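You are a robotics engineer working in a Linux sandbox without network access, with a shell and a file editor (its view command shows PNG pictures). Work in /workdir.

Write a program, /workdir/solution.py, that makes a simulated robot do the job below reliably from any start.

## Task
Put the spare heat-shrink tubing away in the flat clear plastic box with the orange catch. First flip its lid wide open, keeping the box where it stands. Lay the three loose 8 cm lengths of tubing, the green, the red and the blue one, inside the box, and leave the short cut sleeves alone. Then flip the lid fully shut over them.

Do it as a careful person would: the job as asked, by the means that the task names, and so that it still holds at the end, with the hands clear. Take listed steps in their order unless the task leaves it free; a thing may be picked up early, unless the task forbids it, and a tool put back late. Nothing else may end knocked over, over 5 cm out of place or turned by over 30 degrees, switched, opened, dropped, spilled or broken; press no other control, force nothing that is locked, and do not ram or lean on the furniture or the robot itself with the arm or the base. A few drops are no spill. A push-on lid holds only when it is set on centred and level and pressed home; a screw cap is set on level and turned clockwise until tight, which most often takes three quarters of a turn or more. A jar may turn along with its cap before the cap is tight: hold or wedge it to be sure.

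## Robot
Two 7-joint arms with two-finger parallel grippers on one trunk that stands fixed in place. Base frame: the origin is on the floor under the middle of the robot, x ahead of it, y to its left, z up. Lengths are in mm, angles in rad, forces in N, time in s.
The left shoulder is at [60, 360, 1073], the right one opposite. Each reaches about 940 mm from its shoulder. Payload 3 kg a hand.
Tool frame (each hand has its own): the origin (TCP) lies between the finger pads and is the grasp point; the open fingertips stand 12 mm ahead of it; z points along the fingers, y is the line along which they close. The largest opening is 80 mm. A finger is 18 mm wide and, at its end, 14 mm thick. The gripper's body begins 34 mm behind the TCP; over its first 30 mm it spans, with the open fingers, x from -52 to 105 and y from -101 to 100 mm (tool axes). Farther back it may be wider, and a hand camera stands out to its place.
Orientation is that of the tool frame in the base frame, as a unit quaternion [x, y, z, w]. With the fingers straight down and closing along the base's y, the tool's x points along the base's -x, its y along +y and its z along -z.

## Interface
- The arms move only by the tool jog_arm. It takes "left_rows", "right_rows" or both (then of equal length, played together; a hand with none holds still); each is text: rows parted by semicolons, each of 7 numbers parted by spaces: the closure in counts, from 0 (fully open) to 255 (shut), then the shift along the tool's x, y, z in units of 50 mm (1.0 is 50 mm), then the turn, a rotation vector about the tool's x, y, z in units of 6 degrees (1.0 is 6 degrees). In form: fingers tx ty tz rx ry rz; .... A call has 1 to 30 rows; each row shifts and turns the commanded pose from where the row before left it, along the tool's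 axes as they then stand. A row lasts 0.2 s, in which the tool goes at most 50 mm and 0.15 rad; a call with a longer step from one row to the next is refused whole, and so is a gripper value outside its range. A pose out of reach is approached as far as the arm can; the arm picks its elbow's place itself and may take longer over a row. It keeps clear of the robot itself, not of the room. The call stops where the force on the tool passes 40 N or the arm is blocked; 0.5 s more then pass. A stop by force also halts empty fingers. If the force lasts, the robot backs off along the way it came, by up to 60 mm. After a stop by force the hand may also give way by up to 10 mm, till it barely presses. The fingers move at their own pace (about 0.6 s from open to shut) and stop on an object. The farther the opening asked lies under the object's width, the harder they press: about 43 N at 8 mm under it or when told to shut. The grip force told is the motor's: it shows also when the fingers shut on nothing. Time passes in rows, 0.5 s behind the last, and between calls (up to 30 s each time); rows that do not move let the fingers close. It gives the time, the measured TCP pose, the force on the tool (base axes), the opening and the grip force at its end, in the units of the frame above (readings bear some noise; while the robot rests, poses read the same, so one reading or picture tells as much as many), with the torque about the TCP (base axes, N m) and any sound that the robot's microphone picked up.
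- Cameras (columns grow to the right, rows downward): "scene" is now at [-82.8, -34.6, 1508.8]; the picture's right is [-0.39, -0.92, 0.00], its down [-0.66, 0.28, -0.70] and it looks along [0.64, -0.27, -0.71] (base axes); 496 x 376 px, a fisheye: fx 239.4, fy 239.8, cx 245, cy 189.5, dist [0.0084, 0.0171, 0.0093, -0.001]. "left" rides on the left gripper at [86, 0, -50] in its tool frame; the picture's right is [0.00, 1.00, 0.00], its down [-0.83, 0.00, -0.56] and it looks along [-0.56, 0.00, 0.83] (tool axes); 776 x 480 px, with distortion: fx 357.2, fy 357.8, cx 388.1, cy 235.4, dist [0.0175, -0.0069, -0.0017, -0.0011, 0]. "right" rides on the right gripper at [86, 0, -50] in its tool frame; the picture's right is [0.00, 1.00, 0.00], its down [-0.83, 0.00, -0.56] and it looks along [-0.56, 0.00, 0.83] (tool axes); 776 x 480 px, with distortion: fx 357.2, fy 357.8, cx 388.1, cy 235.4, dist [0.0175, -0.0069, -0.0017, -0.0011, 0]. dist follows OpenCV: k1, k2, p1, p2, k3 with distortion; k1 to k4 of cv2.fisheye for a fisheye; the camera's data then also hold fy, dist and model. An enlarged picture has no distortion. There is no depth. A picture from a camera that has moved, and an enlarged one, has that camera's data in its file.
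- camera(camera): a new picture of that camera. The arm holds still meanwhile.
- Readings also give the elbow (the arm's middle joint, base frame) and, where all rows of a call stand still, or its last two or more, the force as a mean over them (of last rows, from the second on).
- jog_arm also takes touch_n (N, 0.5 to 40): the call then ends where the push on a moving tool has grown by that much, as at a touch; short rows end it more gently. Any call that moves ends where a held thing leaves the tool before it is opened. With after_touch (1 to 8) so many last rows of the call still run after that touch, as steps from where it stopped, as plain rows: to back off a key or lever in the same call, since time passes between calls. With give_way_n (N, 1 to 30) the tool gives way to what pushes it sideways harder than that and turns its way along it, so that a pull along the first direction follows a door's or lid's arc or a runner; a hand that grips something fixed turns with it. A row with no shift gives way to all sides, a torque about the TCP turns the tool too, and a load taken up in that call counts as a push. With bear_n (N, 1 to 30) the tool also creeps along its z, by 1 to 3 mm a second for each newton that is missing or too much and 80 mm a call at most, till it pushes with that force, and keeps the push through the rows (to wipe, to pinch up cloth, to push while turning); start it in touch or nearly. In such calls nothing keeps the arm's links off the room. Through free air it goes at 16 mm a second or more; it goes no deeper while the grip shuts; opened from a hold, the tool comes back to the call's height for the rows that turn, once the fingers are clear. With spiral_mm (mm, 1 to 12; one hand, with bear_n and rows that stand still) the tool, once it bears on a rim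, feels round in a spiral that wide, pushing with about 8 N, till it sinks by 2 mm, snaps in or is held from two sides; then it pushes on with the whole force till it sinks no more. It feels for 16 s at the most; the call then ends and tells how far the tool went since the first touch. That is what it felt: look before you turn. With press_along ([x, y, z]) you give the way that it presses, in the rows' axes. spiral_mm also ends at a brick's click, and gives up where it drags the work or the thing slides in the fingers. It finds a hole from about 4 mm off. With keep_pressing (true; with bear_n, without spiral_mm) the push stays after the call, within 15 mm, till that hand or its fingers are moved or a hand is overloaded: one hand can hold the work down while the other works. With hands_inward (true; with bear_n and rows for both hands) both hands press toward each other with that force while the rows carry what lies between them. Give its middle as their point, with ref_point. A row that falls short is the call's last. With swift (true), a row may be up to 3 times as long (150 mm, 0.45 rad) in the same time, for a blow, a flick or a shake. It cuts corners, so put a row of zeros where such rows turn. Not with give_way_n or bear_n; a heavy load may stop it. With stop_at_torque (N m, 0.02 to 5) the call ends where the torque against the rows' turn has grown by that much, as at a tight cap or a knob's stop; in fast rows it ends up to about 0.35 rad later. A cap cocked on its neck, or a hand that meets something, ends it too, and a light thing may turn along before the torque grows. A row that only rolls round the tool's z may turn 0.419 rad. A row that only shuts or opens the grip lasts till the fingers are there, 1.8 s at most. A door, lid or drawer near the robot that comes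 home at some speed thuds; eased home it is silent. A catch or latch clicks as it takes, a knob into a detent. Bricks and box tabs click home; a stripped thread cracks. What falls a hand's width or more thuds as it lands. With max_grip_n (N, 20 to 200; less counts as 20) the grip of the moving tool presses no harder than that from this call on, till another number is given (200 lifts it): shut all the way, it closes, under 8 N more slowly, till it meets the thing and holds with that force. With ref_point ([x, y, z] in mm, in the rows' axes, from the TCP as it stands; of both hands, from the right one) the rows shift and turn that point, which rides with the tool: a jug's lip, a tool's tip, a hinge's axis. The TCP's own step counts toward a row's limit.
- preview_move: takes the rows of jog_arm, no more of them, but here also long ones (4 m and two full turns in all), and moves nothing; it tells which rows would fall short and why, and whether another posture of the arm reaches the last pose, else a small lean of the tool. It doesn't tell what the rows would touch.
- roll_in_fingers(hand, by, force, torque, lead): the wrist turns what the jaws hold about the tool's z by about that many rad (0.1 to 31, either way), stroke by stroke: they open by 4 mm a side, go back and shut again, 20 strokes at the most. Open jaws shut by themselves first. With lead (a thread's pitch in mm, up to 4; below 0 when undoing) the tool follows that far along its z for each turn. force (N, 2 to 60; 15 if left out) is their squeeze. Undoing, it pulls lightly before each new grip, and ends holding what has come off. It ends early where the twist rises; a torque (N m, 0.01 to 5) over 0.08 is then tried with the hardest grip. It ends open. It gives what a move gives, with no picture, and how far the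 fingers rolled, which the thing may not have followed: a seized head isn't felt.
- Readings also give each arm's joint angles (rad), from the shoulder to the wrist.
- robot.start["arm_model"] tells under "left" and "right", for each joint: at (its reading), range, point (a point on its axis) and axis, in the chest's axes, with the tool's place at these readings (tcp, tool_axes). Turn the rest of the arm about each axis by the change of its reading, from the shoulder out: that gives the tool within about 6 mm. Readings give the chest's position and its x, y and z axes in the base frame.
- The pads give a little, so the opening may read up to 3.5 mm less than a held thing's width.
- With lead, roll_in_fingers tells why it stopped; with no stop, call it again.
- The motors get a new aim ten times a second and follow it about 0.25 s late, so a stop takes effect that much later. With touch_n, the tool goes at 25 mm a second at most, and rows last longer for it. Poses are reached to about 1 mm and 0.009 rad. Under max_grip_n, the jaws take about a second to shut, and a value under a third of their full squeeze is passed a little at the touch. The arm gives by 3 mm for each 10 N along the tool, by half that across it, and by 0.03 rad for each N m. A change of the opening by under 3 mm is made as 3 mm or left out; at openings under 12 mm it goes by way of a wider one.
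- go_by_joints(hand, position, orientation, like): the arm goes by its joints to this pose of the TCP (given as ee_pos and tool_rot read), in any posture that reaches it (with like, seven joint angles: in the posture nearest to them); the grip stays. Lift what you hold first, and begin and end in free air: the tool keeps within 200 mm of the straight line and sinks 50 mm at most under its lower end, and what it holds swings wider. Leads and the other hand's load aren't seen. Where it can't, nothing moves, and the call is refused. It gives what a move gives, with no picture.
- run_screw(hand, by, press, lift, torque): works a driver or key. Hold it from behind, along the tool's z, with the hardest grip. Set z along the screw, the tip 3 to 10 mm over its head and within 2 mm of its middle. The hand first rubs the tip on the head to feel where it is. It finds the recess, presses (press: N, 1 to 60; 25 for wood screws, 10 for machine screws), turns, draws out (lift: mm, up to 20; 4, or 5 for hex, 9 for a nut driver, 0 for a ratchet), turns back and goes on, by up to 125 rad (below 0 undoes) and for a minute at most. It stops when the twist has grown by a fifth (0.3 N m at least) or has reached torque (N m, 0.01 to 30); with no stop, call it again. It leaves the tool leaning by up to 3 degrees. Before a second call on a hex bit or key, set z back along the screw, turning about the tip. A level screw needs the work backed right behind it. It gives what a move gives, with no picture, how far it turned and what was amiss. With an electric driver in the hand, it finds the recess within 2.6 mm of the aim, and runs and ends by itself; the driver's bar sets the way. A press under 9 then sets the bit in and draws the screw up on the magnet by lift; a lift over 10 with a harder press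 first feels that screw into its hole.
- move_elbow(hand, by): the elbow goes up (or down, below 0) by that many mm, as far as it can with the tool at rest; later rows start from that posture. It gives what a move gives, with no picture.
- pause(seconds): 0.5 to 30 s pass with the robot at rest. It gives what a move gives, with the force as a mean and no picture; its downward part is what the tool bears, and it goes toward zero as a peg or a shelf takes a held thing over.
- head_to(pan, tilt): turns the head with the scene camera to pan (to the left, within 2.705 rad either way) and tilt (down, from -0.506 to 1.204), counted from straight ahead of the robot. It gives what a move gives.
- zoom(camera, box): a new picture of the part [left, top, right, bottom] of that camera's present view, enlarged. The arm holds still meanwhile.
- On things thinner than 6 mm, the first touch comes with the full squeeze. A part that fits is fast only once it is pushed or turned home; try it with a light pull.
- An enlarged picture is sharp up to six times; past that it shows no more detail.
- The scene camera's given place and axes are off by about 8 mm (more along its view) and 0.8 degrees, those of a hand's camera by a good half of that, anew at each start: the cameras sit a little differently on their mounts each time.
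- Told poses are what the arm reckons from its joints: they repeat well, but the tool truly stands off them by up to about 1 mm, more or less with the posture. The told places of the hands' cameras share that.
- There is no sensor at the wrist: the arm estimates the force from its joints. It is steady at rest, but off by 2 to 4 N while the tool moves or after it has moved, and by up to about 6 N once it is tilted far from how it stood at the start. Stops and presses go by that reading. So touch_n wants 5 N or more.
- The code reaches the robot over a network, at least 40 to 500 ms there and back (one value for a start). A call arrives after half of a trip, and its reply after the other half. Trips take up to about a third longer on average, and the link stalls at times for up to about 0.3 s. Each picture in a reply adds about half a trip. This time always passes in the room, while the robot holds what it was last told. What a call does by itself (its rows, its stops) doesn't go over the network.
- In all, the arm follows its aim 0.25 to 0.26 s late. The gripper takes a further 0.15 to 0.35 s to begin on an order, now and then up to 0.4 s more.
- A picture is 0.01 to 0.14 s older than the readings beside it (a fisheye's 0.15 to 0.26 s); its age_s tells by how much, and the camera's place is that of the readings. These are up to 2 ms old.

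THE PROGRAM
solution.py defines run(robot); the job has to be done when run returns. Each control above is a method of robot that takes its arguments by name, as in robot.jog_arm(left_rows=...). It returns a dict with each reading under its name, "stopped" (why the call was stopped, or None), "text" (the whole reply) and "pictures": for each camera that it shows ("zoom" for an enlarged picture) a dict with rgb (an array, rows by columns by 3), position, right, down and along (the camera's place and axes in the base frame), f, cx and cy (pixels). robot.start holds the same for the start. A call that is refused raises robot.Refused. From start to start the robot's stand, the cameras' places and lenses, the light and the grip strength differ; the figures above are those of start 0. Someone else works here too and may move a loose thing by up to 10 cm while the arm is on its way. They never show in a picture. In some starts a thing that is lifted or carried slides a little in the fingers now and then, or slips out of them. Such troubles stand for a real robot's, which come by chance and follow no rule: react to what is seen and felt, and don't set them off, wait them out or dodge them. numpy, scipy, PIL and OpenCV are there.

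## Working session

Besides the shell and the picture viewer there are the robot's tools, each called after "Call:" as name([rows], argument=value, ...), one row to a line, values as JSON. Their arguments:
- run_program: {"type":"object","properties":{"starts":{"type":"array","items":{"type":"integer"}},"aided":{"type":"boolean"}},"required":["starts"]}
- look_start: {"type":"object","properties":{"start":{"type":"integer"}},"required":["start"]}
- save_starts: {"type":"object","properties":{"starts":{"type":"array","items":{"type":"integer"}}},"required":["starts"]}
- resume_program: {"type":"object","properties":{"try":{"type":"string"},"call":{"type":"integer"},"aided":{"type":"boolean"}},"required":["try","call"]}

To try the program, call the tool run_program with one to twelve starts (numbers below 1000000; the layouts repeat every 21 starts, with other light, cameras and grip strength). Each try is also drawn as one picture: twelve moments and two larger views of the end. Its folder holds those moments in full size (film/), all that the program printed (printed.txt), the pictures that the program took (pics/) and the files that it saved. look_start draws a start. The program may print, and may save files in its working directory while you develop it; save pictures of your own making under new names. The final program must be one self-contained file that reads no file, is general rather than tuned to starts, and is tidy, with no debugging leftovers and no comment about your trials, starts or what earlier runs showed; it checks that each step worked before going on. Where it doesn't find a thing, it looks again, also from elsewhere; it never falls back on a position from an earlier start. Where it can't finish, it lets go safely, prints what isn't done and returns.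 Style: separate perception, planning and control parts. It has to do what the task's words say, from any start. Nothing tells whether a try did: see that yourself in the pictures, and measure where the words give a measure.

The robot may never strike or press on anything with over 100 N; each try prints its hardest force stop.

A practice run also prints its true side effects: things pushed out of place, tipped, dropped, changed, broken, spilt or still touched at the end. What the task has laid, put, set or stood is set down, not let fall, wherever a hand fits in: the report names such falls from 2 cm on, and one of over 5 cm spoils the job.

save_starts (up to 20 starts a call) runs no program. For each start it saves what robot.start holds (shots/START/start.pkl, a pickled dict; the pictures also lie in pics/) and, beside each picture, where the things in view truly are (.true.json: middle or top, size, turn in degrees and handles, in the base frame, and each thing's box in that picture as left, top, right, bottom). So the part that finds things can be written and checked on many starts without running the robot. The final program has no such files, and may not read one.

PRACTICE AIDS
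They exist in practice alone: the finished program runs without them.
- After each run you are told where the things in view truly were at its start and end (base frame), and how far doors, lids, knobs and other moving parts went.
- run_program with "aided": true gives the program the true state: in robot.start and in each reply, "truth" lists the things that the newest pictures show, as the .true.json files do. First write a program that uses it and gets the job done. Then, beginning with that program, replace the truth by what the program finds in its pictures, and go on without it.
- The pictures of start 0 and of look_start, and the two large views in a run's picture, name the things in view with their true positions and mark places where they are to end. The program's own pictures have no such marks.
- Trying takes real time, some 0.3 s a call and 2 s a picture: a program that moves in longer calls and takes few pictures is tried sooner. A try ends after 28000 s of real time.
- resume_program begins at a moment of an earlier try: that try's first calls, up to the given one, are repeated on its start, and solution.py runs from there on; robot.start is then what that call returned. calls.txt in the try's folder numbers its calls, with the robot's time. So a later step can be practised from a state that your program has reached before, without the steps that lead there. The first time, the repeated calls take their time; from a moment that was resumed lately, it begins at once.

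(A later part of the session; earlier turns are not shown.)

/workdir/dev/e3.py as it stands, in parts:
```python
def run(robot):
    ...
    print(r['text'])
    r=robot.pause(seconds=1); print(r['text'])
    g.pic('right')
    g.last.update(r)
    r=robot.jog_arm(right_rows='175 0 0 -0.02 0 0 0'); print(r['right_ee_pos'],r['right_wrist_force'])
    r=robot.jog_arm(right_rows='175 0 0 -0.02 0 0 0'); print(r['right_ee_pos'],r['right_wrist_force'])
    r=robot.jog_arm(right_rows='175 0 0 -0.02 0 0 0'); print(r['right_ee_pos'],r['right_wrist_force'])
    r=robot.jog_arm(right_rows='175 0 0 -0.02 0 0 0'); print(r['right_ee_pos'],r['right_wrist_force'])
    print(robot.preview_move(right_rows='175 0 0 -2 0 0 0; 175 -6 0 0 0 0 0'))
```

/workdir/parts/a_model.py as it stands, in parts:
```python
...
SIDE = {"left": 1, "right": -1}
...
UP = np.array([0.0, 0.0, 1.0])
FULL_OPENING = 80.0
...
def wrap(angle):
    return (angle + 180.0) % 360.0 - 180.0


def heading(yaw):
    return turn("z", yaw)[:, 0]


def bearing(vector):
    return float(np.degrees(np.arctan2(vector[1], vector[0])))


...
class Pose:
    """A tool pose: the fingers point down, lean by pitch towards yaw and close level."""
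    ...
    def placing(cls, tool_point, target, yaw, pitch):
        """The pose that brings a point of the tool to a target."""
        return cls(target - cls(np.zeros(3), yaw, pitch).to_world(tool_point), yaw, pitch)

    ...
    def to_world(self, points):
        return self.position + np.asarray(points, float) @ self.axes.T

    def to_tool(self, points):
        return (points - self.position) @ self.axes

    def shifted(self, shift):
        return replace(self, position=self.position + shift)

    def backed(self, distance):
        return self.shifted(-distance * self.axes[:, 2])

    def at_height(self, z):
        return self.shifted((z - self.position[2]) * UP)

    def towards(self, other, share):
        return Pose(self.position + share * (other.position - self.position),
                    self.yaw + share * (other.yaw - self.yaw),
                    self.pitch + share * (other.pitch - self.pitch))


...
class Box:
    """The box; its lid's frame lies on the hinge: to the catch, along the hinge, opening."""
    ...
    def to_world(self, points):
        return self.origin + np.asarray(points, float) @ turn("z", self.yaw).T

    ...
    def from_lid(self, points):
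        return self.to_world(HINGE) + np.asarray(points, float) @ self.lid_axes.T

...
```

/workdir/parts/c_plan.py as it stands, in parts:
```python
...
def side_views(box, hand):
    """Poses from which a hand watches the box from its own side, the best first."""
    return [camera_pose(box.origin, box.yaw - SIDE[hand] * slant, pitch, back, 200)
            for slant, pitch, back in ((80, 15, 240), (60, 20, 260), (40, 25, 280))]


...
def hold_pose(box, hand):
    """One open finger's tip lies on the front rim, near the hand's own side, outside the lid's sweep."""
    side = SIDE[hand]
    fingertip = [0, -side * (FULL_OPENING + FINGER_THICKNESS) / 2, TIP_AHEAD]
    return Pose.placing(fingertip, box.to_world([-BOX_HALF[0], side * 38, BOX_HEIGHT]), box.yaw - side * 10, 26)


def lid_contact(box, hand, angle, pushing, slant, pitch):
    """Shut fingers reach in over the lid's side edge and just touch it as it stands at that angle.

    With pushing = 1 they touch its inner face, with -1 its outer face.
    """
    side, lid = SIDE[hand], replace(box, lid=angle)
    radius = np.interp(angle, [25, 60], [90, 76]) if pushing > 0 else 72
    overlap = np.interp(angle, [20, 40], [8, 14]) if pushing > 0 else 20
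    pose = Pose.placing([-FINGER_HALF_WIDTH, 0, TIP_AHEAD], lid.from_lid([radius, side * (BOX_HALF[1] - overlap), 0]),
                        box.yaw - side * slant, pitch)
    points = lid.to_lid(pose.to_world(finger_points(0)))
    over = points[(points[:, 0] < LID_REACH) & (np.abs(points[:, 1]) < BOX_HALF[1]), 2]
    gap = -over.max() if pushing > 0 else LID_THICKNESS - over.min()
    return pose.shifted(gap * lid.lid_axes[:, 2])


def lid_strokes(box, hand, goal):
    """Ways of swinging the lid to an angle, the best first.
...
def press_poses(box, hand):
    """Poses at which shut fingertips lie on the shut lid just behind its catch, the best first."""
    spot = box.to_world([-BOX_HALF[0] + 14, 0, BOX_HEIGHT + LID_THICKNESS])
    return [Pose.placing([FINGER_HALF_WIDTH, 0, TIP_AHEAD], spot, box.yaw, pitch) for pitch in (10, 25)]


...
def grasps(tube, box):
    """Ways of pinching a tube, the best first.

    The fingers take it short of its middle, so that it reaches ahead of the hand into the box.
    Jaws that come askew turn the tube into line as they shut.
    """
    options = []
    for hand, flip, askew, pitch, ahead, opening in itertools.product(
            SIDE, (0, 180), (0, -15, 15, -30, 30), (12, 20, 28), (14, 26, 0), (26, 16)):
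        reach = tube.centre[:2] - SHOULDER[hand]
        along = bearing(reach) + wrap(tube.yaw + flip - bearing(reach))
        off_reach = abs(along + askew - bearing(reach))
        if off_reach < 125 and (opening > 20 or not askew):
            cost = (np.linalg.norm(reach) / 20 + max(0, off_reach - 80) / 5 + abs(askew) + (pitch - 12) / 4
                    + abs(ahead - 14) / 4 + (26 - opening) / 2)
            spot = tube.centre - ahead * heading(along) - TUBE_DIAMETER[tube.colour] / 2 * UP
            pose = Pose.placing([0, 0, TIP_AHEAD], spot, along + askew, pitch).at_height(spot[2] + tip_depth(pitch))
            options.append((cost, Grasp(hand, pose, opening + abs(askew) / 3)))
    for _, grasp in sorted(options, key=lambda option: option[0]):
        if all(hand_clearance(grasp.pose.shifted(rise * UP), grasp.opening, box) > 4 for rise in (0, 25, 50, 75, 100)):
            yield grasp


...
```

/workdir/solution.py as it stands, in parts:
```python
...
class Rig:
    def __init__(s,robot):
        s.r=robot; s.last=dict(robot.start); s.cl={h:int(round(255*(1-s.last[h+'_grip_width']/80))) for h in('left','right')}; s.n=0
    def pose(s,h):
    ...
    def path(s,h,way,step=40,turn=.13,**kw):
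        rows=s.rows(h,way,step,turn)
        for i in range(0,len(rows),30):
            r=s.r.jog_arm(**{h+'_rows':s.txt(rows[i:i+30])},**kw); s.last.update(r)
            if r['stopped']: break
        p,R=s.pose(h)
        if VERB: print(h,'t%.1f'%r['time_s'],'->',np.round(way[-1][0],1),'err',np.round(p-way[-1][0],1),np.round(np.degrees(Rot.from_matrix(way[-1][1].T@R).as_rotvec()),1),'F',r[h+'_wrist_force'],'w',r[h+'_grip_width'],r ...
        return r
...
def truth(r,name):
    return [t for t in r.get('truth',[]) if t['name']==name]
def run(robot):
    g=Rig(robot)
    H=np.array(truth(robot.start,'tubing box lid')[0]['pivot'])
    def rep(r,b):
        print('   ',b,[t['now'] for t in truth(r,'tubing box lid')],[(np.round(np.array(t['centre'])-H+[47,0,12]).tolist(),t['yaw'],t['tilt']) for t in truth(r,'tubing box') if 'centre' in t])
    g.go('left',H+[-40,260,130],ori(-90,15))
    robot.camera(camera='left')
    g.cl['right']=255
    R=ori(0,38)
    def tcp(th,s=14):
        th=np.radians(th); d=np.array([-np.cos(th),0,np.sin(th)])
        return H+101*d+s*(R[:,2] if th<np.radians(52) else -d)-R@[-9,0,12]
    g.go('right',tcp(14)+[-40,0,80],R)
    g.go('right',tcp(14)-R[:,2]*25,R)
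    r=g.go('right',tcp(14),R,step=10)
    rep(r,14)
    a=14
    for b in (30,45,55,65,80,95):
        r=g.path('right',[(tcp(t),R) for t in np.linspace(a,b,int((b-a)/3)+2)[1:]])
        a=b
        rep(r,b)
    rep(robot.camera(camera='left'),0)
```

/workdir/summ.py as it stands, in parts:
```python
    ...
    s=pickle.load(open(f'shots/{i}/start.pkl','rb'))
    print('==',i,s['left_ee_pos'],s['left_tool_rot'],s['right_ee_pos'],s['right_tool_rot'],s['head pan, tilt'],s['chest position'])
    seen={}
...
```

```bash
cd /workdir; sed -i 's/if pushing > 0 else 72/if pushing > 0 else 80/; s/if pushing > 0 else 20$/if pushing > 0 else 16/; s/(14, 26, 0), (26, 16))/(12, 2, 17), (26, 16))/; s/abs(ahead - 14)/abs(ahead - 12)/' parts/c_plan.py
cat > parts/d_control.py <<'E'
# ======================================================================================
# Control
# ======================================================================================

ROW_TIME = 0.2
ROW_TURN = 7.0
MAX_ROWS = 30
TRAVEL_SPEED = 180.0
NEAR_SPEED = 60.0
TOUCH_SPEED = 6.0
TOUCH_FORCE = 6.0
SOFT_GRIP = 20.0


class Arm:
    """Moves one hand through poses and keeps its latest readings."""

    def __init__(self, robot, hand):
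        self.robot, self.hand = robot, hand
        self.readings = robot.start
        self.opening = FULL_OPENING

    def reading(self, name):
        return self.readings[f"{self.hand}_{name}"]

    @property
    def position(self):
        return np.array(self.reading("ee_pos"), float)

    @property
    def axes(self):
        return Rotation.from_quat(self.reading("tool_rot")).as_matrix()

    @property
    def pose(self):
        yaw = wrap(bearing(self.axes[:, 1]) - 90 + SIDE[self.hand] * 40) - SIDE[self.hand] * 40
        fingers = self.axes[:, 2]
        return Pose(self.position, yaw, float(np.degrees(np.arctan2(fingers @ heading(yaw), -fingers[2]))))

    def _rows(self, poses, step, turn_step):
        """Rows that lead from where the tool stands through the poses."""
        closure = int(round(255 * (1 - self.opening / FULL_OPENING)))
        last, position, axes, rows = self.pose, self.position, self.axes, []
        for goal in poses:
            swing = np.hypot(goal.yaw - last.yaw, goal.pitch - last.pitch)
            count = int(max(np.linalg.norm(goal.position - last.position) / step, swing / turn_step)) + 1
            for share in np.arange(1, count + 1) / count:
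                pose = last.towards(goal, share)
                shift = (pose.position - position) @ axes / 50.0
                spin = Rotation.from_matrix(axes.T @ pose.axes).as_rotvec(degrees=True) / 6.0
                rows.append(f"{closure} " + " ".join(f"{value:.5f}" for value in (*shift, *spin)))
                position, axes = pose.position, pose.axes
            last = goal
        return rows

    def _play(self, rows, **options):
        """Sends the rows; tells whether they all ran."""
        for first in range(0, len(rows), MAX_ROWS):
            text = "; ".join(rows[first:first + MAX_ROWS])
            self.readings = self.robot.jog_arm(**{f"{self.hand}_rows": text}, **options)
            if self.readings["stopped"]:
                return False
        return True

    def _stand(self, count=1):
        return [f"{int(round(255 * (1 - self.opening / FULL_OPENING)))} 0 0 0 0 0 0"] * count

    def can_reach(self, poses):
        rows = self._rows(poses, 1000.0, 60.0)
        reply = self.robot.preview_move(**{f"{self.hand}_rows": "; ".join(rows)})
        return "would fall short" not in reply["text"]

    def move(self, poses, speed=TRAVEL_SPEED, **options):
        """Goes through the poses; tells whether the tool arrived."""
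        if not self._play(self._rows(poses, speed * ROW_TIME, ROW_TURN), **options):
            return False
        return np.linalg.norm(self.position - poses[-1].position) < 5

    def feel(self, pose):
        """Creeps towards a pose; tells whether the tool met something on the way."""
        return not self._play(self._rows([pose], TOUCH_SPEED * ROW_TIME, ROW_TURN), touch_n=TOUCH_FORCE)

    def bear(self, force, keep=False):
        """Pushes along the fingers with that force."""
        return self._play(self._stand(6), bear_n=force, **({"keep_pressing": True} if keep else {}))

    def grip(self, opening):
        """Sets the jaws; returns the opening that they reach."""
        self.opening = opening
        self._play(self._stand(), max_grip_n=SOFT_GRIP)
        return self.reading("grip_width")


E
cat > dev/e5.py <<'E'
import pickle
np.set_printoptions(precision=1,suppress=True)
class Log:
    def __init__(s,r): s.r=r; s.start=r.start; s.Refused=r.Refused; s.truth={}; s.n=0; s.up(r.start)
    def up(s,o):
        T=o.get('truth',[]); s.all=T
        for t in T:
            if t['name']=='tubing box lid': s.truth['lid']=t
            if t['name']=='tubing box' and 'centre' in t: s.truth['box']=t
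    def __getattr__(s,n):
        def f(**k):
            o=getattr(s.r,n)(**k); s.up(o); s.last=o
            if o.get('stopped') and 'as much as was asked' not in o['stopped']: print('STOP',o['stopped'])
            if n=='preview_move' and 'short' in o['text']: print('PREV',o['text'][:200])
            for l in o['text'].split('\n'):
                if 'sound' in l or 'hear' in l or 'click' in l: print('SND',l)
            return o
        return f
    def box(s):
        b=s.truth['box']; return Box(np.array(b['centre'])-[0,0,12],wrap(b['yaw']+90),s.truth['lid']['now'])
    def shot(s,arm,tag,box=None):
        o=s.camera(camera=arm.hand) if box is None else s.zoom(camera=arm.hand,box=box)
        p=o['pictures'][arm.hand if box is None else 'zoom']
        pickle.dump(dict(tag=tag,hand=arm.hand,pic=p,truth=o.get('truth'),box=dict(s.truth),pos=arm.position,axes=arm.axes,w=arm.reading('grip_width')),open('s%02d.pkl'%s.n,'wb')); s.n+=1
        return p
def run(robot):
    robot=Log(robot)
    L,R=Arm(robot,'left'),Arm(robot,'right')
    robot.camera(camera='right')
    b0=b=robot.box()
    def rep(tag):
        c=robot.box(); print(tag,'lid',c.lid,'box',c.origin-b0.origin,c.yaw,robot.truth['box']['tilt'],'FL',L.reading('wrist_force'),'FR',R.reading('wrist_force'))
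    def swing(goal):
        b=robot.box(); h=hold_pose(b,'left')
        print(L.move([h.backed(30).at_height(L.position[2]),h.backed(30)]))
        L.move([h.backed(6)],NEAR_SPEED); print('touch',L.feel(h.backed(-8)),h.to_tool(L.position))
        L.bear(8,True); print(h.to_tool(robot.last['left_ee_pos'])); rep('held')
        for s in lid_strokes(b,'right',goal):
            if R.can_reach(s[:1]+s[1::4]+s[-2:]): break
        R.move([s[0].shifted(60*UP)]); R.grip(0); R.move([s[0]]); 
        print(R.move(s[1:],NEAR_SPEED),R.position-s[-1].position); rep('swung')
        R.opening=80; R.move([side_views(b,'right')[0]]); robot.shot(R,'side'); rep('look')
        print(h.to_tool(robot.last.get('left_ee_pos',L.position)))
        L.move([L.pose.backed(35)],NEAR_SPEED); L.move([L.pose.shifted([-30,60,120]),side_views(b,'left')[0]]); robot.shot(L,'side'); rep('free')
    R.move([side_views(b,'right')[0]]); robot.shot(R,'side')
    swing(107)
    swing(25)
    b=robot.box(); p=press_poses(b,'right')[0]
    L.move([L.pose.shifted([-100,100,0])])
    R.grip(0)
    s=[lid_contact(b,'right',a,-1,90,40) for a in np.linspace(b.lid+7,5,7)]
    R.move([s[0].shifted(30*UP),s[0]]); R.move(s+[s[-1].shifted(20*UP)],NEAR_SPEED); rep('low')
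    R.move([p.shifted(50*UP),p.shifted(14*UP)]); print(R.feel(p.shifted(-6*UP)),R.position-p.position); rep('touch')
    R.bear(12); print(R.position-p.position); rep('press')
    R.move([p.shifted(50*UP)]); rep('off')
    R.opening=80
    R.move([side_views(b,'right')[0]]); robot.shot(R,'side'); rep('end')
E
cat parts/a_model.py parts/c_plan.py parts/d_control.py dev/e5.py > solution.py
```

```text
(no output)
```

Call:
run_program(starts=[3], aided=true)

```text
start 3: the program ran to its end; ended at 94 s after 42 calls; force stops 0; side effects: none; picture: runs/007_start3/film.png
truly, at the start (base frame, mm): tubing box lid middle [751.0, -50.0, 841.0], turned to 18.6 degrees (shut 0.0, open 110.0); wide heat-shrink tubing middle [770.0, -270.0, 803.0], turned -90.0 degrees; tubing box top [750.0, -50.0, 802.0], turned -90.0 degrees; medium heat-shrink tubing middle [770.0, 170.0, 803.0], turned -90.0 degrees; medium heat-shrink tubing middle [850.0, -210.0, 803.0], turned 0.0 degrees; tubing box middle [750.0, -50.0, 812.0], turned -90.0 degrees; narrow heat-shrink tubing middle [767.0, -54.0, 804.0], turned 1.0 degrees; narrow heat-shrink tubing middle [779.0, -49.0, 804.0], turned 0.0 degrees
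truly, at the end (base frame, mm): tubing box lid middle [769.0, -52.0, 825.0], turned to -0.0 degrees (shut 0.0, open 110.0); wide heat-shrink tubing middle [770.0, -270.0, 803.0], turned -90.0 degrees; tubing box top [770.0, -52.0, 802.0], turned -87.0 degrees; medium heat-shrink tubing middle [770.0, 170.0, 803.0], turned -90.0 degrees; medium heat-shrink tubing middle [850.0, -210.0, 803.0], turned 0.0 degrees; wide heat-shrink tubing middle [736.0, -52.0, 806.0], turned 4.0 degrees; tubing box middle [770.0, -52.0, 812.0], turned -87.0 degrees; narrow heat-shrink tubing middle [788.0, -54.0, 804.0], turned 5.0 degrees; narrow heat-shrink tubing middle [800.0, -49.0, 804.0], turned 4.0 degrees; tweezers leaf middle [923.0, -316.0, 807.0], turned to 5.0 degrees (shut 5.0, open 0.0); curved tweezers middle [923.0, -316.0, 803.0], turned -90.0 degrees; video chip middle [1009.0, -228.0, 811.0], turned -90.0 degrees; thin heat-shrink sleeve middle [938.0, -402.0, 803.0], turned -70.0 degrees; flux brush middle [959.0, -5.0, 807.0], turned -28.0 degrees; phase trimmer wheel middle [1036.0, -300.0, 810.0], turned to -0.0 degrees (shut -130.0, open 130.0); bus buffer chip middle [1029.0, -331.0, 811.0], turned -90.0 degrees
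truly, parts that move: tubing box lid turns from 0 (shut) to 110 (open) degrees: 18.6 at the start, -0 to 95.8 on the way, -0 at the end; tweezers leaf turns from 5 (shut) to 0 (open) degrees: 5 at the start, 5 to 5 on the way, 5 at the end; phase trimmer wheel turns from -130 (shut) to 130 (open) degrees: -0 at the start, -0 to -0 on the way, -0 at the end; upright blue capacitor turns from 0 (shut) to 68 (open) degrees: -0 at the start, -0 to -0 on the way, -0 at the end
True
touch True [-1.3 -0.4  0.8]
[-2.2 -0.9  2.5]
held lid 18.0 box [ 5. -3.  0.] 0.0 0 FL [0.4, 1.9, 8.5] FR [-0.6, 0.0, -0.5]
True [-0.1 -0.3 -0.8]
swung lid 95.7 box [11.  1.  0.] 4.0 0 FL [0.4, 1.9, 8.5] FR [-0.7, 0.4, -1.1]
look lid 95.7 box [12.  0.  0.] 4.0 0 FL [0.4, 1.9, 8.5] FR [0.5, 0.8, -0.6]
[-2.2 -0.9  2.5]
free lid 95.7 box [12.  1.  0.] 4.0 0 FL [1.0, 1.3, -0.5] FR [0.5, 0.8, -0.6]
True
touch True [-0.5  0.2  0. ]
[-2.6 -1.   2. ]
held lid 95.7 box [16. -2.  0.] 4.0 0 FL [-0.7, 0.3, 7.8] FR [0.5, 0.8, -0.6]
True [ 0.1 -0.1 -0.6]
swung lid 23.8 box [18. -3.  0.] 4.0 0 FL [-0.7, 0.3, 7.8] FR [0.1, -0.3, 0.3]
look lid 23.7 box [18. -3.  0.] 4.0 0 FL [-0.7, 0.3, 7.8] FR [0.1, -0.7, -0.7]
[-2.6 -1.   2. ]
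free lid 23.6 box [18. -3.  0.] 3.0 0 FL [-0.1, 1.2, 1.4] FR [0.1, -0.7, -0.7]
low lid 5.4 box [18. -3.  0.] 3.0 0 FL [-0.7, 0.5, -0.8] FR [-0.1, 0.3, -0.8]
SND heard: click
True [0.6 0.5 0.8]
touch lid -0.0 box [20. -2.  0.] 3.0 0 FL [-0.7, 0.5, -0.8] FR [-0.7, 0.4, 0.7]
[2.7 0.9 0.6]
press lid -0.0 box [21. -2.  0.] 3.0 0 FL [-0.7, 0.5, -0.8] FR [0.1, 1.3, 10.9]
off lid -0.0 box [20. -2.  0.] 3.0 0 FL [-0.7, 0.5, -0.8] FR [1.5, 1.2, -0.6]
end lid -0.0 box [20. -2.  0.] 3.0 0 FL [-0.7, 0.5, -0.8] FR [1.0, -0.4, -1.1]
```

```bash
cd /workdir; python3 - <<'E'
s=open('dev/e5.py').read()
open('dev/log.py','w').write(s[:s.index('def run(')])
E
cat > dev/e6.py <<'E'
def run(robot):
    robot=Log(robot)
    L,R=Arm(robot,'left'),Arm(robot,'right')
    R.move([Pose(np.array([560,-250,1050.]),0,0)])
    robot.camera(camera='right')
    b0=b=robot.box()
    def rep(tag):
        c=robot.box(); print(' ',tag,'lid',c.lid,'box',c.origin-b0.origin,c.yaw,robot.truth['box']['tilt'],'FL',robot.last['left_wrist_force'],np.array(robot.last['left_ee_pos'])-h.position)
    def trial(name,depth,mode):
        nonlocal b0
        b0=robot.box(); print(name)
        L.move([h.backed(30).at_height(L.position[2]),h.backed(30)])
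        L.move([h.backed(12),h.shifted(4*UP)],NEAR_SPEED); L.feel(h.shifted(-6*UP)); rep('touch')
        if mode=='pos': L.move([L.pose.shifted(-depth*UP)],TOUCH_SPEED)
        else: L._play(L._stand(6),bear_n=depth,keep_pressing=True,press_along=list(L.axes.T@-UP))
        rep('press')
        robot.pause(seconds=8); rep('8s')
        L.move([h.shifted(4*UP),h.backed(12),h.backed(35)],NEAR_SPEED); rep('off')
    h=hold_pose(robot.box(),'left'); trial('face pos 1.5',1.5,'pos')
    h=hold_pose(robot.box(),'left'); trial('face bear 6 vertical',6,'bear')
    L.move([L.pose.shifted([-50,150,100])])
    b0=b=robot.box()
    R.grip(0)
    def lift(th,s,p):
        lid=replace(b,lid=th); a=Pose(np.zeros(3),b.yaw,p)
        return Pose.placing([-9,0,12-s],lid.from_lid([101,0,0]),b.yaw,p)
    s=[lift(t,np.interp(t,[18,36],[17,5]),45) for t in np.linspace(15,36,8)]
    R.move([s[0].backed(30).shifted(50*UP),s[0].backed(30)]); R.move(s,NEAR_SPEED); rep('lifted')
    R.move([s[-1].shifted([-20,0,-3])],NEAR_SPEED); R.move([Pose(np.array([560,-250,1050.]),0,0)])
    def edge(b): return Pose.placing([9,-47,12],b.to_world([-43.7,32,24]),b.yaw-30,32)
    h=edge(robot.box()); trial('edge pos 1.5',1.5,'pos')
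    h=edge(robot.box()); trial('edge bear 8 vertical',8,'bear')
E
cat parts/a_model.py parts/c_plan.py parts/d_control.py dev/log.py dev/e6.py > solution.py
```

```text
(no output)
```

Call:
run_program(starts=[3], aided=true)

```text
start 3: the program ran to its end; ended at 93 s after 32 calls; force stops 0; side effects: none; picture: runs/008_start3/film.png
truly, at the start (base frame, mm): tubing box lid middle [751.0, -50.0, 841.0], turned to 18.6 degrees (shut 0.0, open 110.0); wide heat-shrink tubing middle [770.0, -270.0, 803.0], turned -90.0 degrees; tubing box top [750.0, -50.0, 802.0], turned -90.0 degrees; medium heat-shrink tubing middle [770.0, 170.0, 803.0], turned -90.0 degrees; medium heat-shrink tubing middle [850.0, -210.0, 803.0], turned 0.0 degrees; tubing box middle [750.0, -50.0, 812.0], turned -90.0 degrees; narrow heat-shrink tubing middle [767.0, -54.0, 804.0], turned 1.0 degrees; narrow heat-shrink tubing middle [779.0, -49.0, 804.0], turned 0.0 degrees
truly, at the end (base frame, mm): tubing box lid middle [756.0, -51.0, 853.0], turned to 35.6 degrees (shut 0.0, open 110.0); wide heat-shrink tubing middle [770.0, -270.0, 803.0], turned -90.0 degrees; tubing box top [748.0, -51.0, 802.0], turned -91.0 degrees; medium heat-shrink tubing middle [770.0, 170.0, 803.0], turned -90.0 degrees; medium heat-shrink tubing middle [850.0, -210.0, 803.0], turned 0.0 degrees; tubing box middle [748.0, -51.0, 812.0], turned -91.0 degrees; narrow heat-shrink tubing middle [765.0, -54.0, 804.0], turned 1.0 degrees; narrow heat-shrink tubing middle [778.0, -50.0, 804.0], turned 0.0 degrees; flux brush middle [959.0, -5.0, 807.0], turned -28.0 degrees; solvent dish middle [1050.0, 35.0, 815.0], turned -90.0 degrees; wand cable middle [1048.0, 189.0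, 807.0]; video chip middle [1009.0, -228.0, 811.0], turned -90.0 degrees; tweezers leaf middle [923.0, -316.0, 807.0], turned to 5.0 degrees (shut 5.0, open 0.0); curved tweezers middle [923.0, -316.0, 803.0], turned -90.0 degrees; upright blue capacitor middle [1063.0, -239.0, 824.0], turned to -0.0 degrees (shut 0.0, open 68.0)
truly, parts that move: tubing box lid turns from 0 (shut) to 110 (open) degrees: 18.6 at the start, 16.6 to 37.2 on the way, 35.6 at the end; tweezers leaf turns from 5 (shut) to 0 (open) degrees: 5 at the start, 5 to 5 on the way, 5 at the end; upright blue capacitor turns from 0 (shut) to 68 (open) degrees: -0 at the start, -0 to -0 on the way, -0 at the end; phase trimmer wheel turns from -130 (shut) to 130 (open) degrees: -0 at the start, -0 to -0 on the way, -0 at the end
face pos 1.5
  touch lid 18.3 box [ 1. -1.  0.] 0.0 0 FL [1.1, 0.3, 1.3] [-0.2 -0.8 -0.2]
  press lid 18.1 box [ 2. -1.  0.] 0.0 0 FL [0.1, 0.1, 4.5] [ 0.1 -0.4 -0.1]
  8s lid 17.7 box [ 2. -1.  0.] 0.0 0 FL [0.2, -0.2, 4.4] [ 0.1 -0.5 -0.1]
  off lid 17.7 box [ 2. -1.  0.] 0.0 0 FL [1.6, 1.0, 0.2] [-15.5   2.7  29.3]
face bear 6 vertical
  touch lid 17.4 box [0. 0. 0.] 0.0 0 FL [0.4, -0.3, 0.7] [ 0.3 -0.6  0.9]
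  press lid 17.2 box [ 1. -1.  0.] 0.0 0 FL [0.1, -0.6, 5.4] [ 0.5 -1.   0.1]
  8s lid 16.7 box [ 1. -1.  0.] 0.0 0 FL [0.0, -0.5, 5.4] [ 0.4 -1.   0.1]
  off lid 16.6 box [1. 0. 0.] -1.0 0 FL [1.0, 1.2, -1.6] [-15.4   2.6  26.9]
  lifted lid 37.2 box [0. 0. 0.] -1.0 0 FL [2.0, 0.2, 0.1] [-65.4 151.8 127.7]
edge pos 1.5
  touch lid 36.9 box [0. 0. 0.] 0.0 0 FL [0.1, 1.1, 2.0] [ 0.2 -0.1  0.1]
  press lid 36.9 box [-1. -1.  0.] 0.0 0 FL [0.9, 2.6, 4.5] [ 0.1 -0.6  0.7]
  8s lid 36.5 box [ 0. -1.  0.] 0.0 0 FL [1.1, 2.4, 4.6] [ 0.1 -0.6  0.7]
  off lid 36.4 box [-1.  0.  0.] -1.0 0 FL [1.3, 0.1, -0.1] [-15.9  10.3  27.6]
edge bear 8 vertical
  touch lid 36.3 box [0. 0. 0.] -1.0 0 FL [0.8, 2.4, 0.7] [0.  0.3 0.8]
  press lid 36.2 box [ 1. -1.  0.] -1.0 0 FL [3.3, 2.4, 8.1] [ 0.7 -0.2 -0.1]
  8s lid 35.8 box [ 0. -1.  0.] 0.0 0 FL [3.0, 2.4, 8.2] [ 0.6 -0.2 -0.2]
  off lid 35.6 box [-4.  0.  0.] -1.0 0 FL [2.5, 1.1, -1.2] [-16.6   9.8  23.9]
```

```bash
cd /workdir; python3 - <<'E'
s=open('parts/d_control.py').read()
s=s.replace('''        """Pushes along the fingers with that force."""
        return self._play(self._stand(6), bear_n=force, **({"keep_pressing": True} if keep else {}))''','''        """Pushes straight down with that force; with keep, the push outlasts the call."""
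        down = [float(value) for value in -UP @ self.axes]
        return self._play(self._stand(6), bear_n=force, press_along=down, keep_pressing=keep)''')
open('parts/d_control.py','w').write(s)
s=open('dev/e5.py').read()
s=s[s.index('def run('):]
s=s.replace("L.move([h.backed(6)],NEAR_SPEED); print('touch',L.feel(h.backed(-8)),h.to_tool(L.position))","L.move([h.backed(12),h.shifted(4*UP)],NEAR_SPEED); print('touch',L.feel(h.shifted(-6*UP)),L.position-h.position)")
s=s.replace("L.bear(8,True); print(h.to_tool(robot.last['left_ee_pos']))","L.bear(7,True)")
s=s.replace("print(h.to_tool(robot.last.get('left_ee_pos',L.position)))","L.readings=R.readings; print(L.position-h.position,L.reading('wrist_force'))")
s=s.replace("L.move([L.pose.backed(35)],NEAR_SPEED)","L.move([L.pose.shifted(4*UP),h.backed(12),h.backed(35)],NEAR_SPEED)")
s=s.replace(""","FL',L.reading('wrist_force'),'FR',R.reading('wrist_force'))""",")").replace(",'FL',L.reading('wrist_force'),'FR',R.reading('wrist_force'))",")")
s=s.replace("print(L.move([h.backed(30).at_height(L.position[2]),h.backed(30)]))","L.move([h.backed(30).at_height(L.position[2]),h.backed(30)])")
open('dev/e7.py','w').write(s)
E
cat parts/a_model.py parts/c_plan.py parts/d_control.py dev/log.py dev/e7.py > solution.py
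```

```text
(no output)
```

Call:
run_program(starts=[3,4], aided=true)

```text
start 3: the program ran to its end; ended at 92 s after 42 calls; force stops 0; side effects: none; picture: runs/009_start3/film.png
truly, at the start (base frame, mm): tubing box lid middle [751.0, -50.0, 841.0], turned to 18.6 degrees (shut 0.0, open 110.0); wide heat-shrink tubing middle [770.0, -270.0, 803.0], turned -90.0 degrees; tubing box top [750.0, -50.0, 802.0], turned -90.0 degrees; medium heat-shrink tubing middle [770.0, 170.0, 803.0], turned -90.0 degrees; medium heat-shrink tubing middle [850.0, -210.0, 803.0], turned 0.0 degrees; tubing box middle [750.0, -50.0, 812.0], turned -90.0 degrees; narrow heat-shrink tubing middle [767.0, -54.0, 804.0], turned 1.0 degrees; narrow heat-shrink tubing middle [779.0, -49.0, 804.0], turned 0.0 degrees
truly, at the end (base frame, mm): tubing box lid middle [759.0, -47.0, 825.0], turned to -0.0 degrees (shut 0.0, open 110.0); wide heat-shrink tubing middle [770.0, -270.0, 803.0], turned -90.0 degrees; tubing box top [760.0, -47.0, 802.0], turned -87.0 degrees; medium heat-shrink tubing middle [770.0, 170.0, 803.0], turned -90.0 degrees; medium heat-shrink tubing middle [850.0, -210.0, 803.0], turned 0.0 degrees; tubing box middle [760.0, -47.0, 812.0], turned -87.0 degrees; wide heat-shrink tubing middle [726.0, -47.0, 806.0], turned 4.0 degrees; narrow heat-shrink tubing middle [777.0, -50.0, 804.0], turned 5.0 degrees; narrow heat-shrink tubing middle [789.0, -44.0, 804.0], turned 4.0 degrees; tweezers leaf middle [923.0, -316.0, 807.0], turned to 5.0 degrees (shut 5.0, open 0.0); curved tweezers middle [923.0, -316.0, 803.0], turned -90.0 degrees; video chip middle [1009.0, -228.0, 811.0], turned -90.0 degrees; thin heat-shrink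 sleeve middle [938.0, -402.0, 803.0], turned -70.0 degrees; flux brush middle [959.0, -5.0, 807.0], turned -28.0 degrees; bus buffer chip middle [1029.0, -331.0, 811.0], turned -90.0 degrees; processor chip middle [999.0, -392.0, 811.0], turned -90.0 degrees
truly, parts that move: tubing box lid turns from 0 (shut) to 110 (open) degrees: 18.6 at the start, -0 to 99 on the way, -0 at the end; tweezers leaf turns from 5 (shut) to 0 (open) degrees: 5 at the start, 5 to 5 on the way, 5 at the end; phase trimmer wheel turns from -130 (shut) to 130 (open) degrees: -0 at the start, -0 to -0 on the way, -0 at the end; upright blue capacitor turns from 0 (shut) to 68 (open) degrees: -0 at the start, -0 to -0 on the way, -0 at the end
touch True [ 0.  -0.7  0.5]
held lid 17.9 box [ 1. -1.  0.] 0.0 0
True [-0.1  0.6  0.2]
swung lid 98.9 box [7. 2. 0.] 4.0 0
look lid 98.9 box [7. 2. 0.] 4.0 0
[ 0.4 -0.6 -1.5] [1.5, 1.6, 7.0]
free lid 98.9 box [7. 2. 0.] 4.0 0
touch True [ 0.2 -0.2  1. ]
held lid 99.0 box [8. 2. 0.] 4.0 0
True [-0.5 -0.1 -0.2]
swung lid 25.2 box [9. 2. 0.] 4.0 0
look lid 25.1 box [9. 2. 0.] 4.0 0
[ 0.3 -0.2 -0.4] [0.0, 0.2, 7.1]
free lid 24.9 box [9. 2. 0.] 3.0 0
low lid 4.8 box [9. 2. 0.] 3.0 0
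SND heard: click
True [ 1.  -0.3  0.7]
touch lid -0.0 box [10.  2.  0.] 3.0 0
[1.1 0.4 0.6]
press lid -0.0 box [11.  3.  0.] 3.0 0
off lid -0.0 box [10.  3.  0.] 3.0 0
end lid -0.0 box [10.  3.  0.] 3.0 0

start 4: the program ran to its end; ended at 81 s after 42 calls; force stops 0; side effects: none; picture: runs/009_start4/film.png
truly, at the start (base frame, mm): tubing box lid middle [701.0, 50.0, 841.0], turned to 18.6 degrees (shut 0.0, open 110.0); wide heat-shrink tubing middle [720.0, -170.0, 803.0], turned -90.0 degrees; tubing box top [700.0, 50.0, 802.0], turned -90.0 degrees; medium heat-shrink tubing middle [720.0, 270.0, 803.0], turned -90.0 degrees; medium heat-shrink tubing middle [800.0, -110.0, 803.0], turned 0.0 degrees; wide heat-shrink tubing middle [666.0, 52.0, 806.0], turned 1.0 degrees; tubing box middle [700.0, 50.0, 812.0], turned -90.0 degrees; narrow heat-shrink tubing middle [717.0, 46.0, 804.0], turned 1.0 degrees; narrow heat-shrink tubing middle [729.0, 51.0, 804.0], turned 0.0 degrees; tweezers leaf middle [873.0, -216.0, 807.0], turned to 5.0 degrees (shut 5.0, open 0.0); curved tweezers middle [873.0, -216.0, 803.0], turned -90.0 degrees; fine heat-shrink sleeve middle [860.0, -302.0, 803.0], turned -15.0 degrees; thin heat-shrink sleeve middle [866.0, -332.0, 803.0], turned -125.0 degrees; thin heat-shrink sleeve middle [888.0, -302.0, 803.0], turned -70.0 degrees; wide heat-shrink sleeve middle [884.0, -372.0, 805.0], turned -80.0 degrees; wide heat-shrink sleeve middle [868.0, -410.0, 805.0], turned -25.0 degrees
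truly, at the end (base frame, mm): tubing box lid middle [709.0, 53.0, 828.0], turned to 2.8 degrees (shut 0.0, open 110.0); wide heat-shrink tubing middle [720.0, -170.0, 803.0], turned -90.0 degrees; tubing box top [711.0, 53.0, 802.0], turned -87.0 degrees; medium heat-shrink tubing middle [720.0, 270.0, 803.0], turned -90.0 degrees; medium heat-shrink tubing middle [800.0, -110.0, 803.0], turned 0.0 degrees; tubing box middle [711.0, 53.0, 812.0], turned -87.0 degrees; wide heat-shrink tubing middle [676.0, 53.0, 806.0], turned 4.0 degrees; narrow heat-shrink tubing middle [727.0, 51.0, 804.0], turned 4.0 degrees; narrow heat-shrink tubing middle [740.0, 56.0, 804.0], turned 3.0 degrees; tweezers leaf middle [873.0, -216.0, 807.0], turned to 5.0 degrees (shut 5.0, open 0.0); curved tweezers middle [873.0, -216.0, 803.0], turned -90.0 degrees; video chip middle [959.0, -128.0, 811.0], turned -90.0 degrees; thin heat-shrink sleeve middle [888.0, -302.0, 803.0], turned -70.0 degrees; flux brush middle [909.0, 95.0, 807.0], turned -28.0 degrees; phase trimmer wheel middle [986.0, -200.0, 810.0], turned to -0.0 degrees (shut -130.0, open 130.0); bus buffer chip middle [979.0, -231.0, 811.0], turned -90.0 degrees
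truly, parts that move: tubing box lid turns from 0 (shut) to 110 (open) degrees: 18.6 at the start, 1.8 to 100.1 on the way, 2.8 at the end; tweezers leaf turns from 5 (shut) to 0 (open) degrees: 5 at the start, 5 to 5 on the way, 5 at the end; phase trimmer wheel turns from -130 (shut) to 130 (open) degrees: -0 at the start, -0 to -0 on the way, -0 at the end; upright blue capacitor turns from 0 (shut) to 68 (open) degrees: -0 at the start, -0 to -0 on the way, -0 at the end
touch True [ 0.1 -0.5  0.5]
held lid 18.2 box [1. 0. 0.] 0.0 0
True [ 0.4 -0.3 -0.3]
swung lid 100.0 box [6. 3. 0.] 4.0 0
look lid 100.0 box [7. 3. 0.] 4.0 0
[ 0.3 -0.9 -1.8] [-1.8, 1.1, 5.9]
free lid 100.0 box [7. 3. 0.] 4.0 0
touch True [0.4 0.3 0.4]
held lid 100.1 box [8. 3. 0.] 4.0 0
True [-0.1 -0.1 -0.9]
swung lid 25.0 box [9. 3. 0.] 3.0 0
look lid 25.0 box [10.  2.  0.] 3.0 0
[ 0.6  0.2 -1.4] [-2.0, 2.3, 6.6]
free lid 24.9 box [10.  2.  0.] 3.0 0
low lid 5.8 box [10.  2.  0.] 3.0 0
True [0.9 0.6 3.6]
touch lid 2.5 box [11.  3.  0.] 3.0 0
[1.  0.9 2.6]
press lid 1.8 box [11.  3.  0.] 3.0 0
off lid 2.8 box [11.  3.  0.] 3.0 0
end lid 2.8 box [11.  3.  0.] 3.0 0
```

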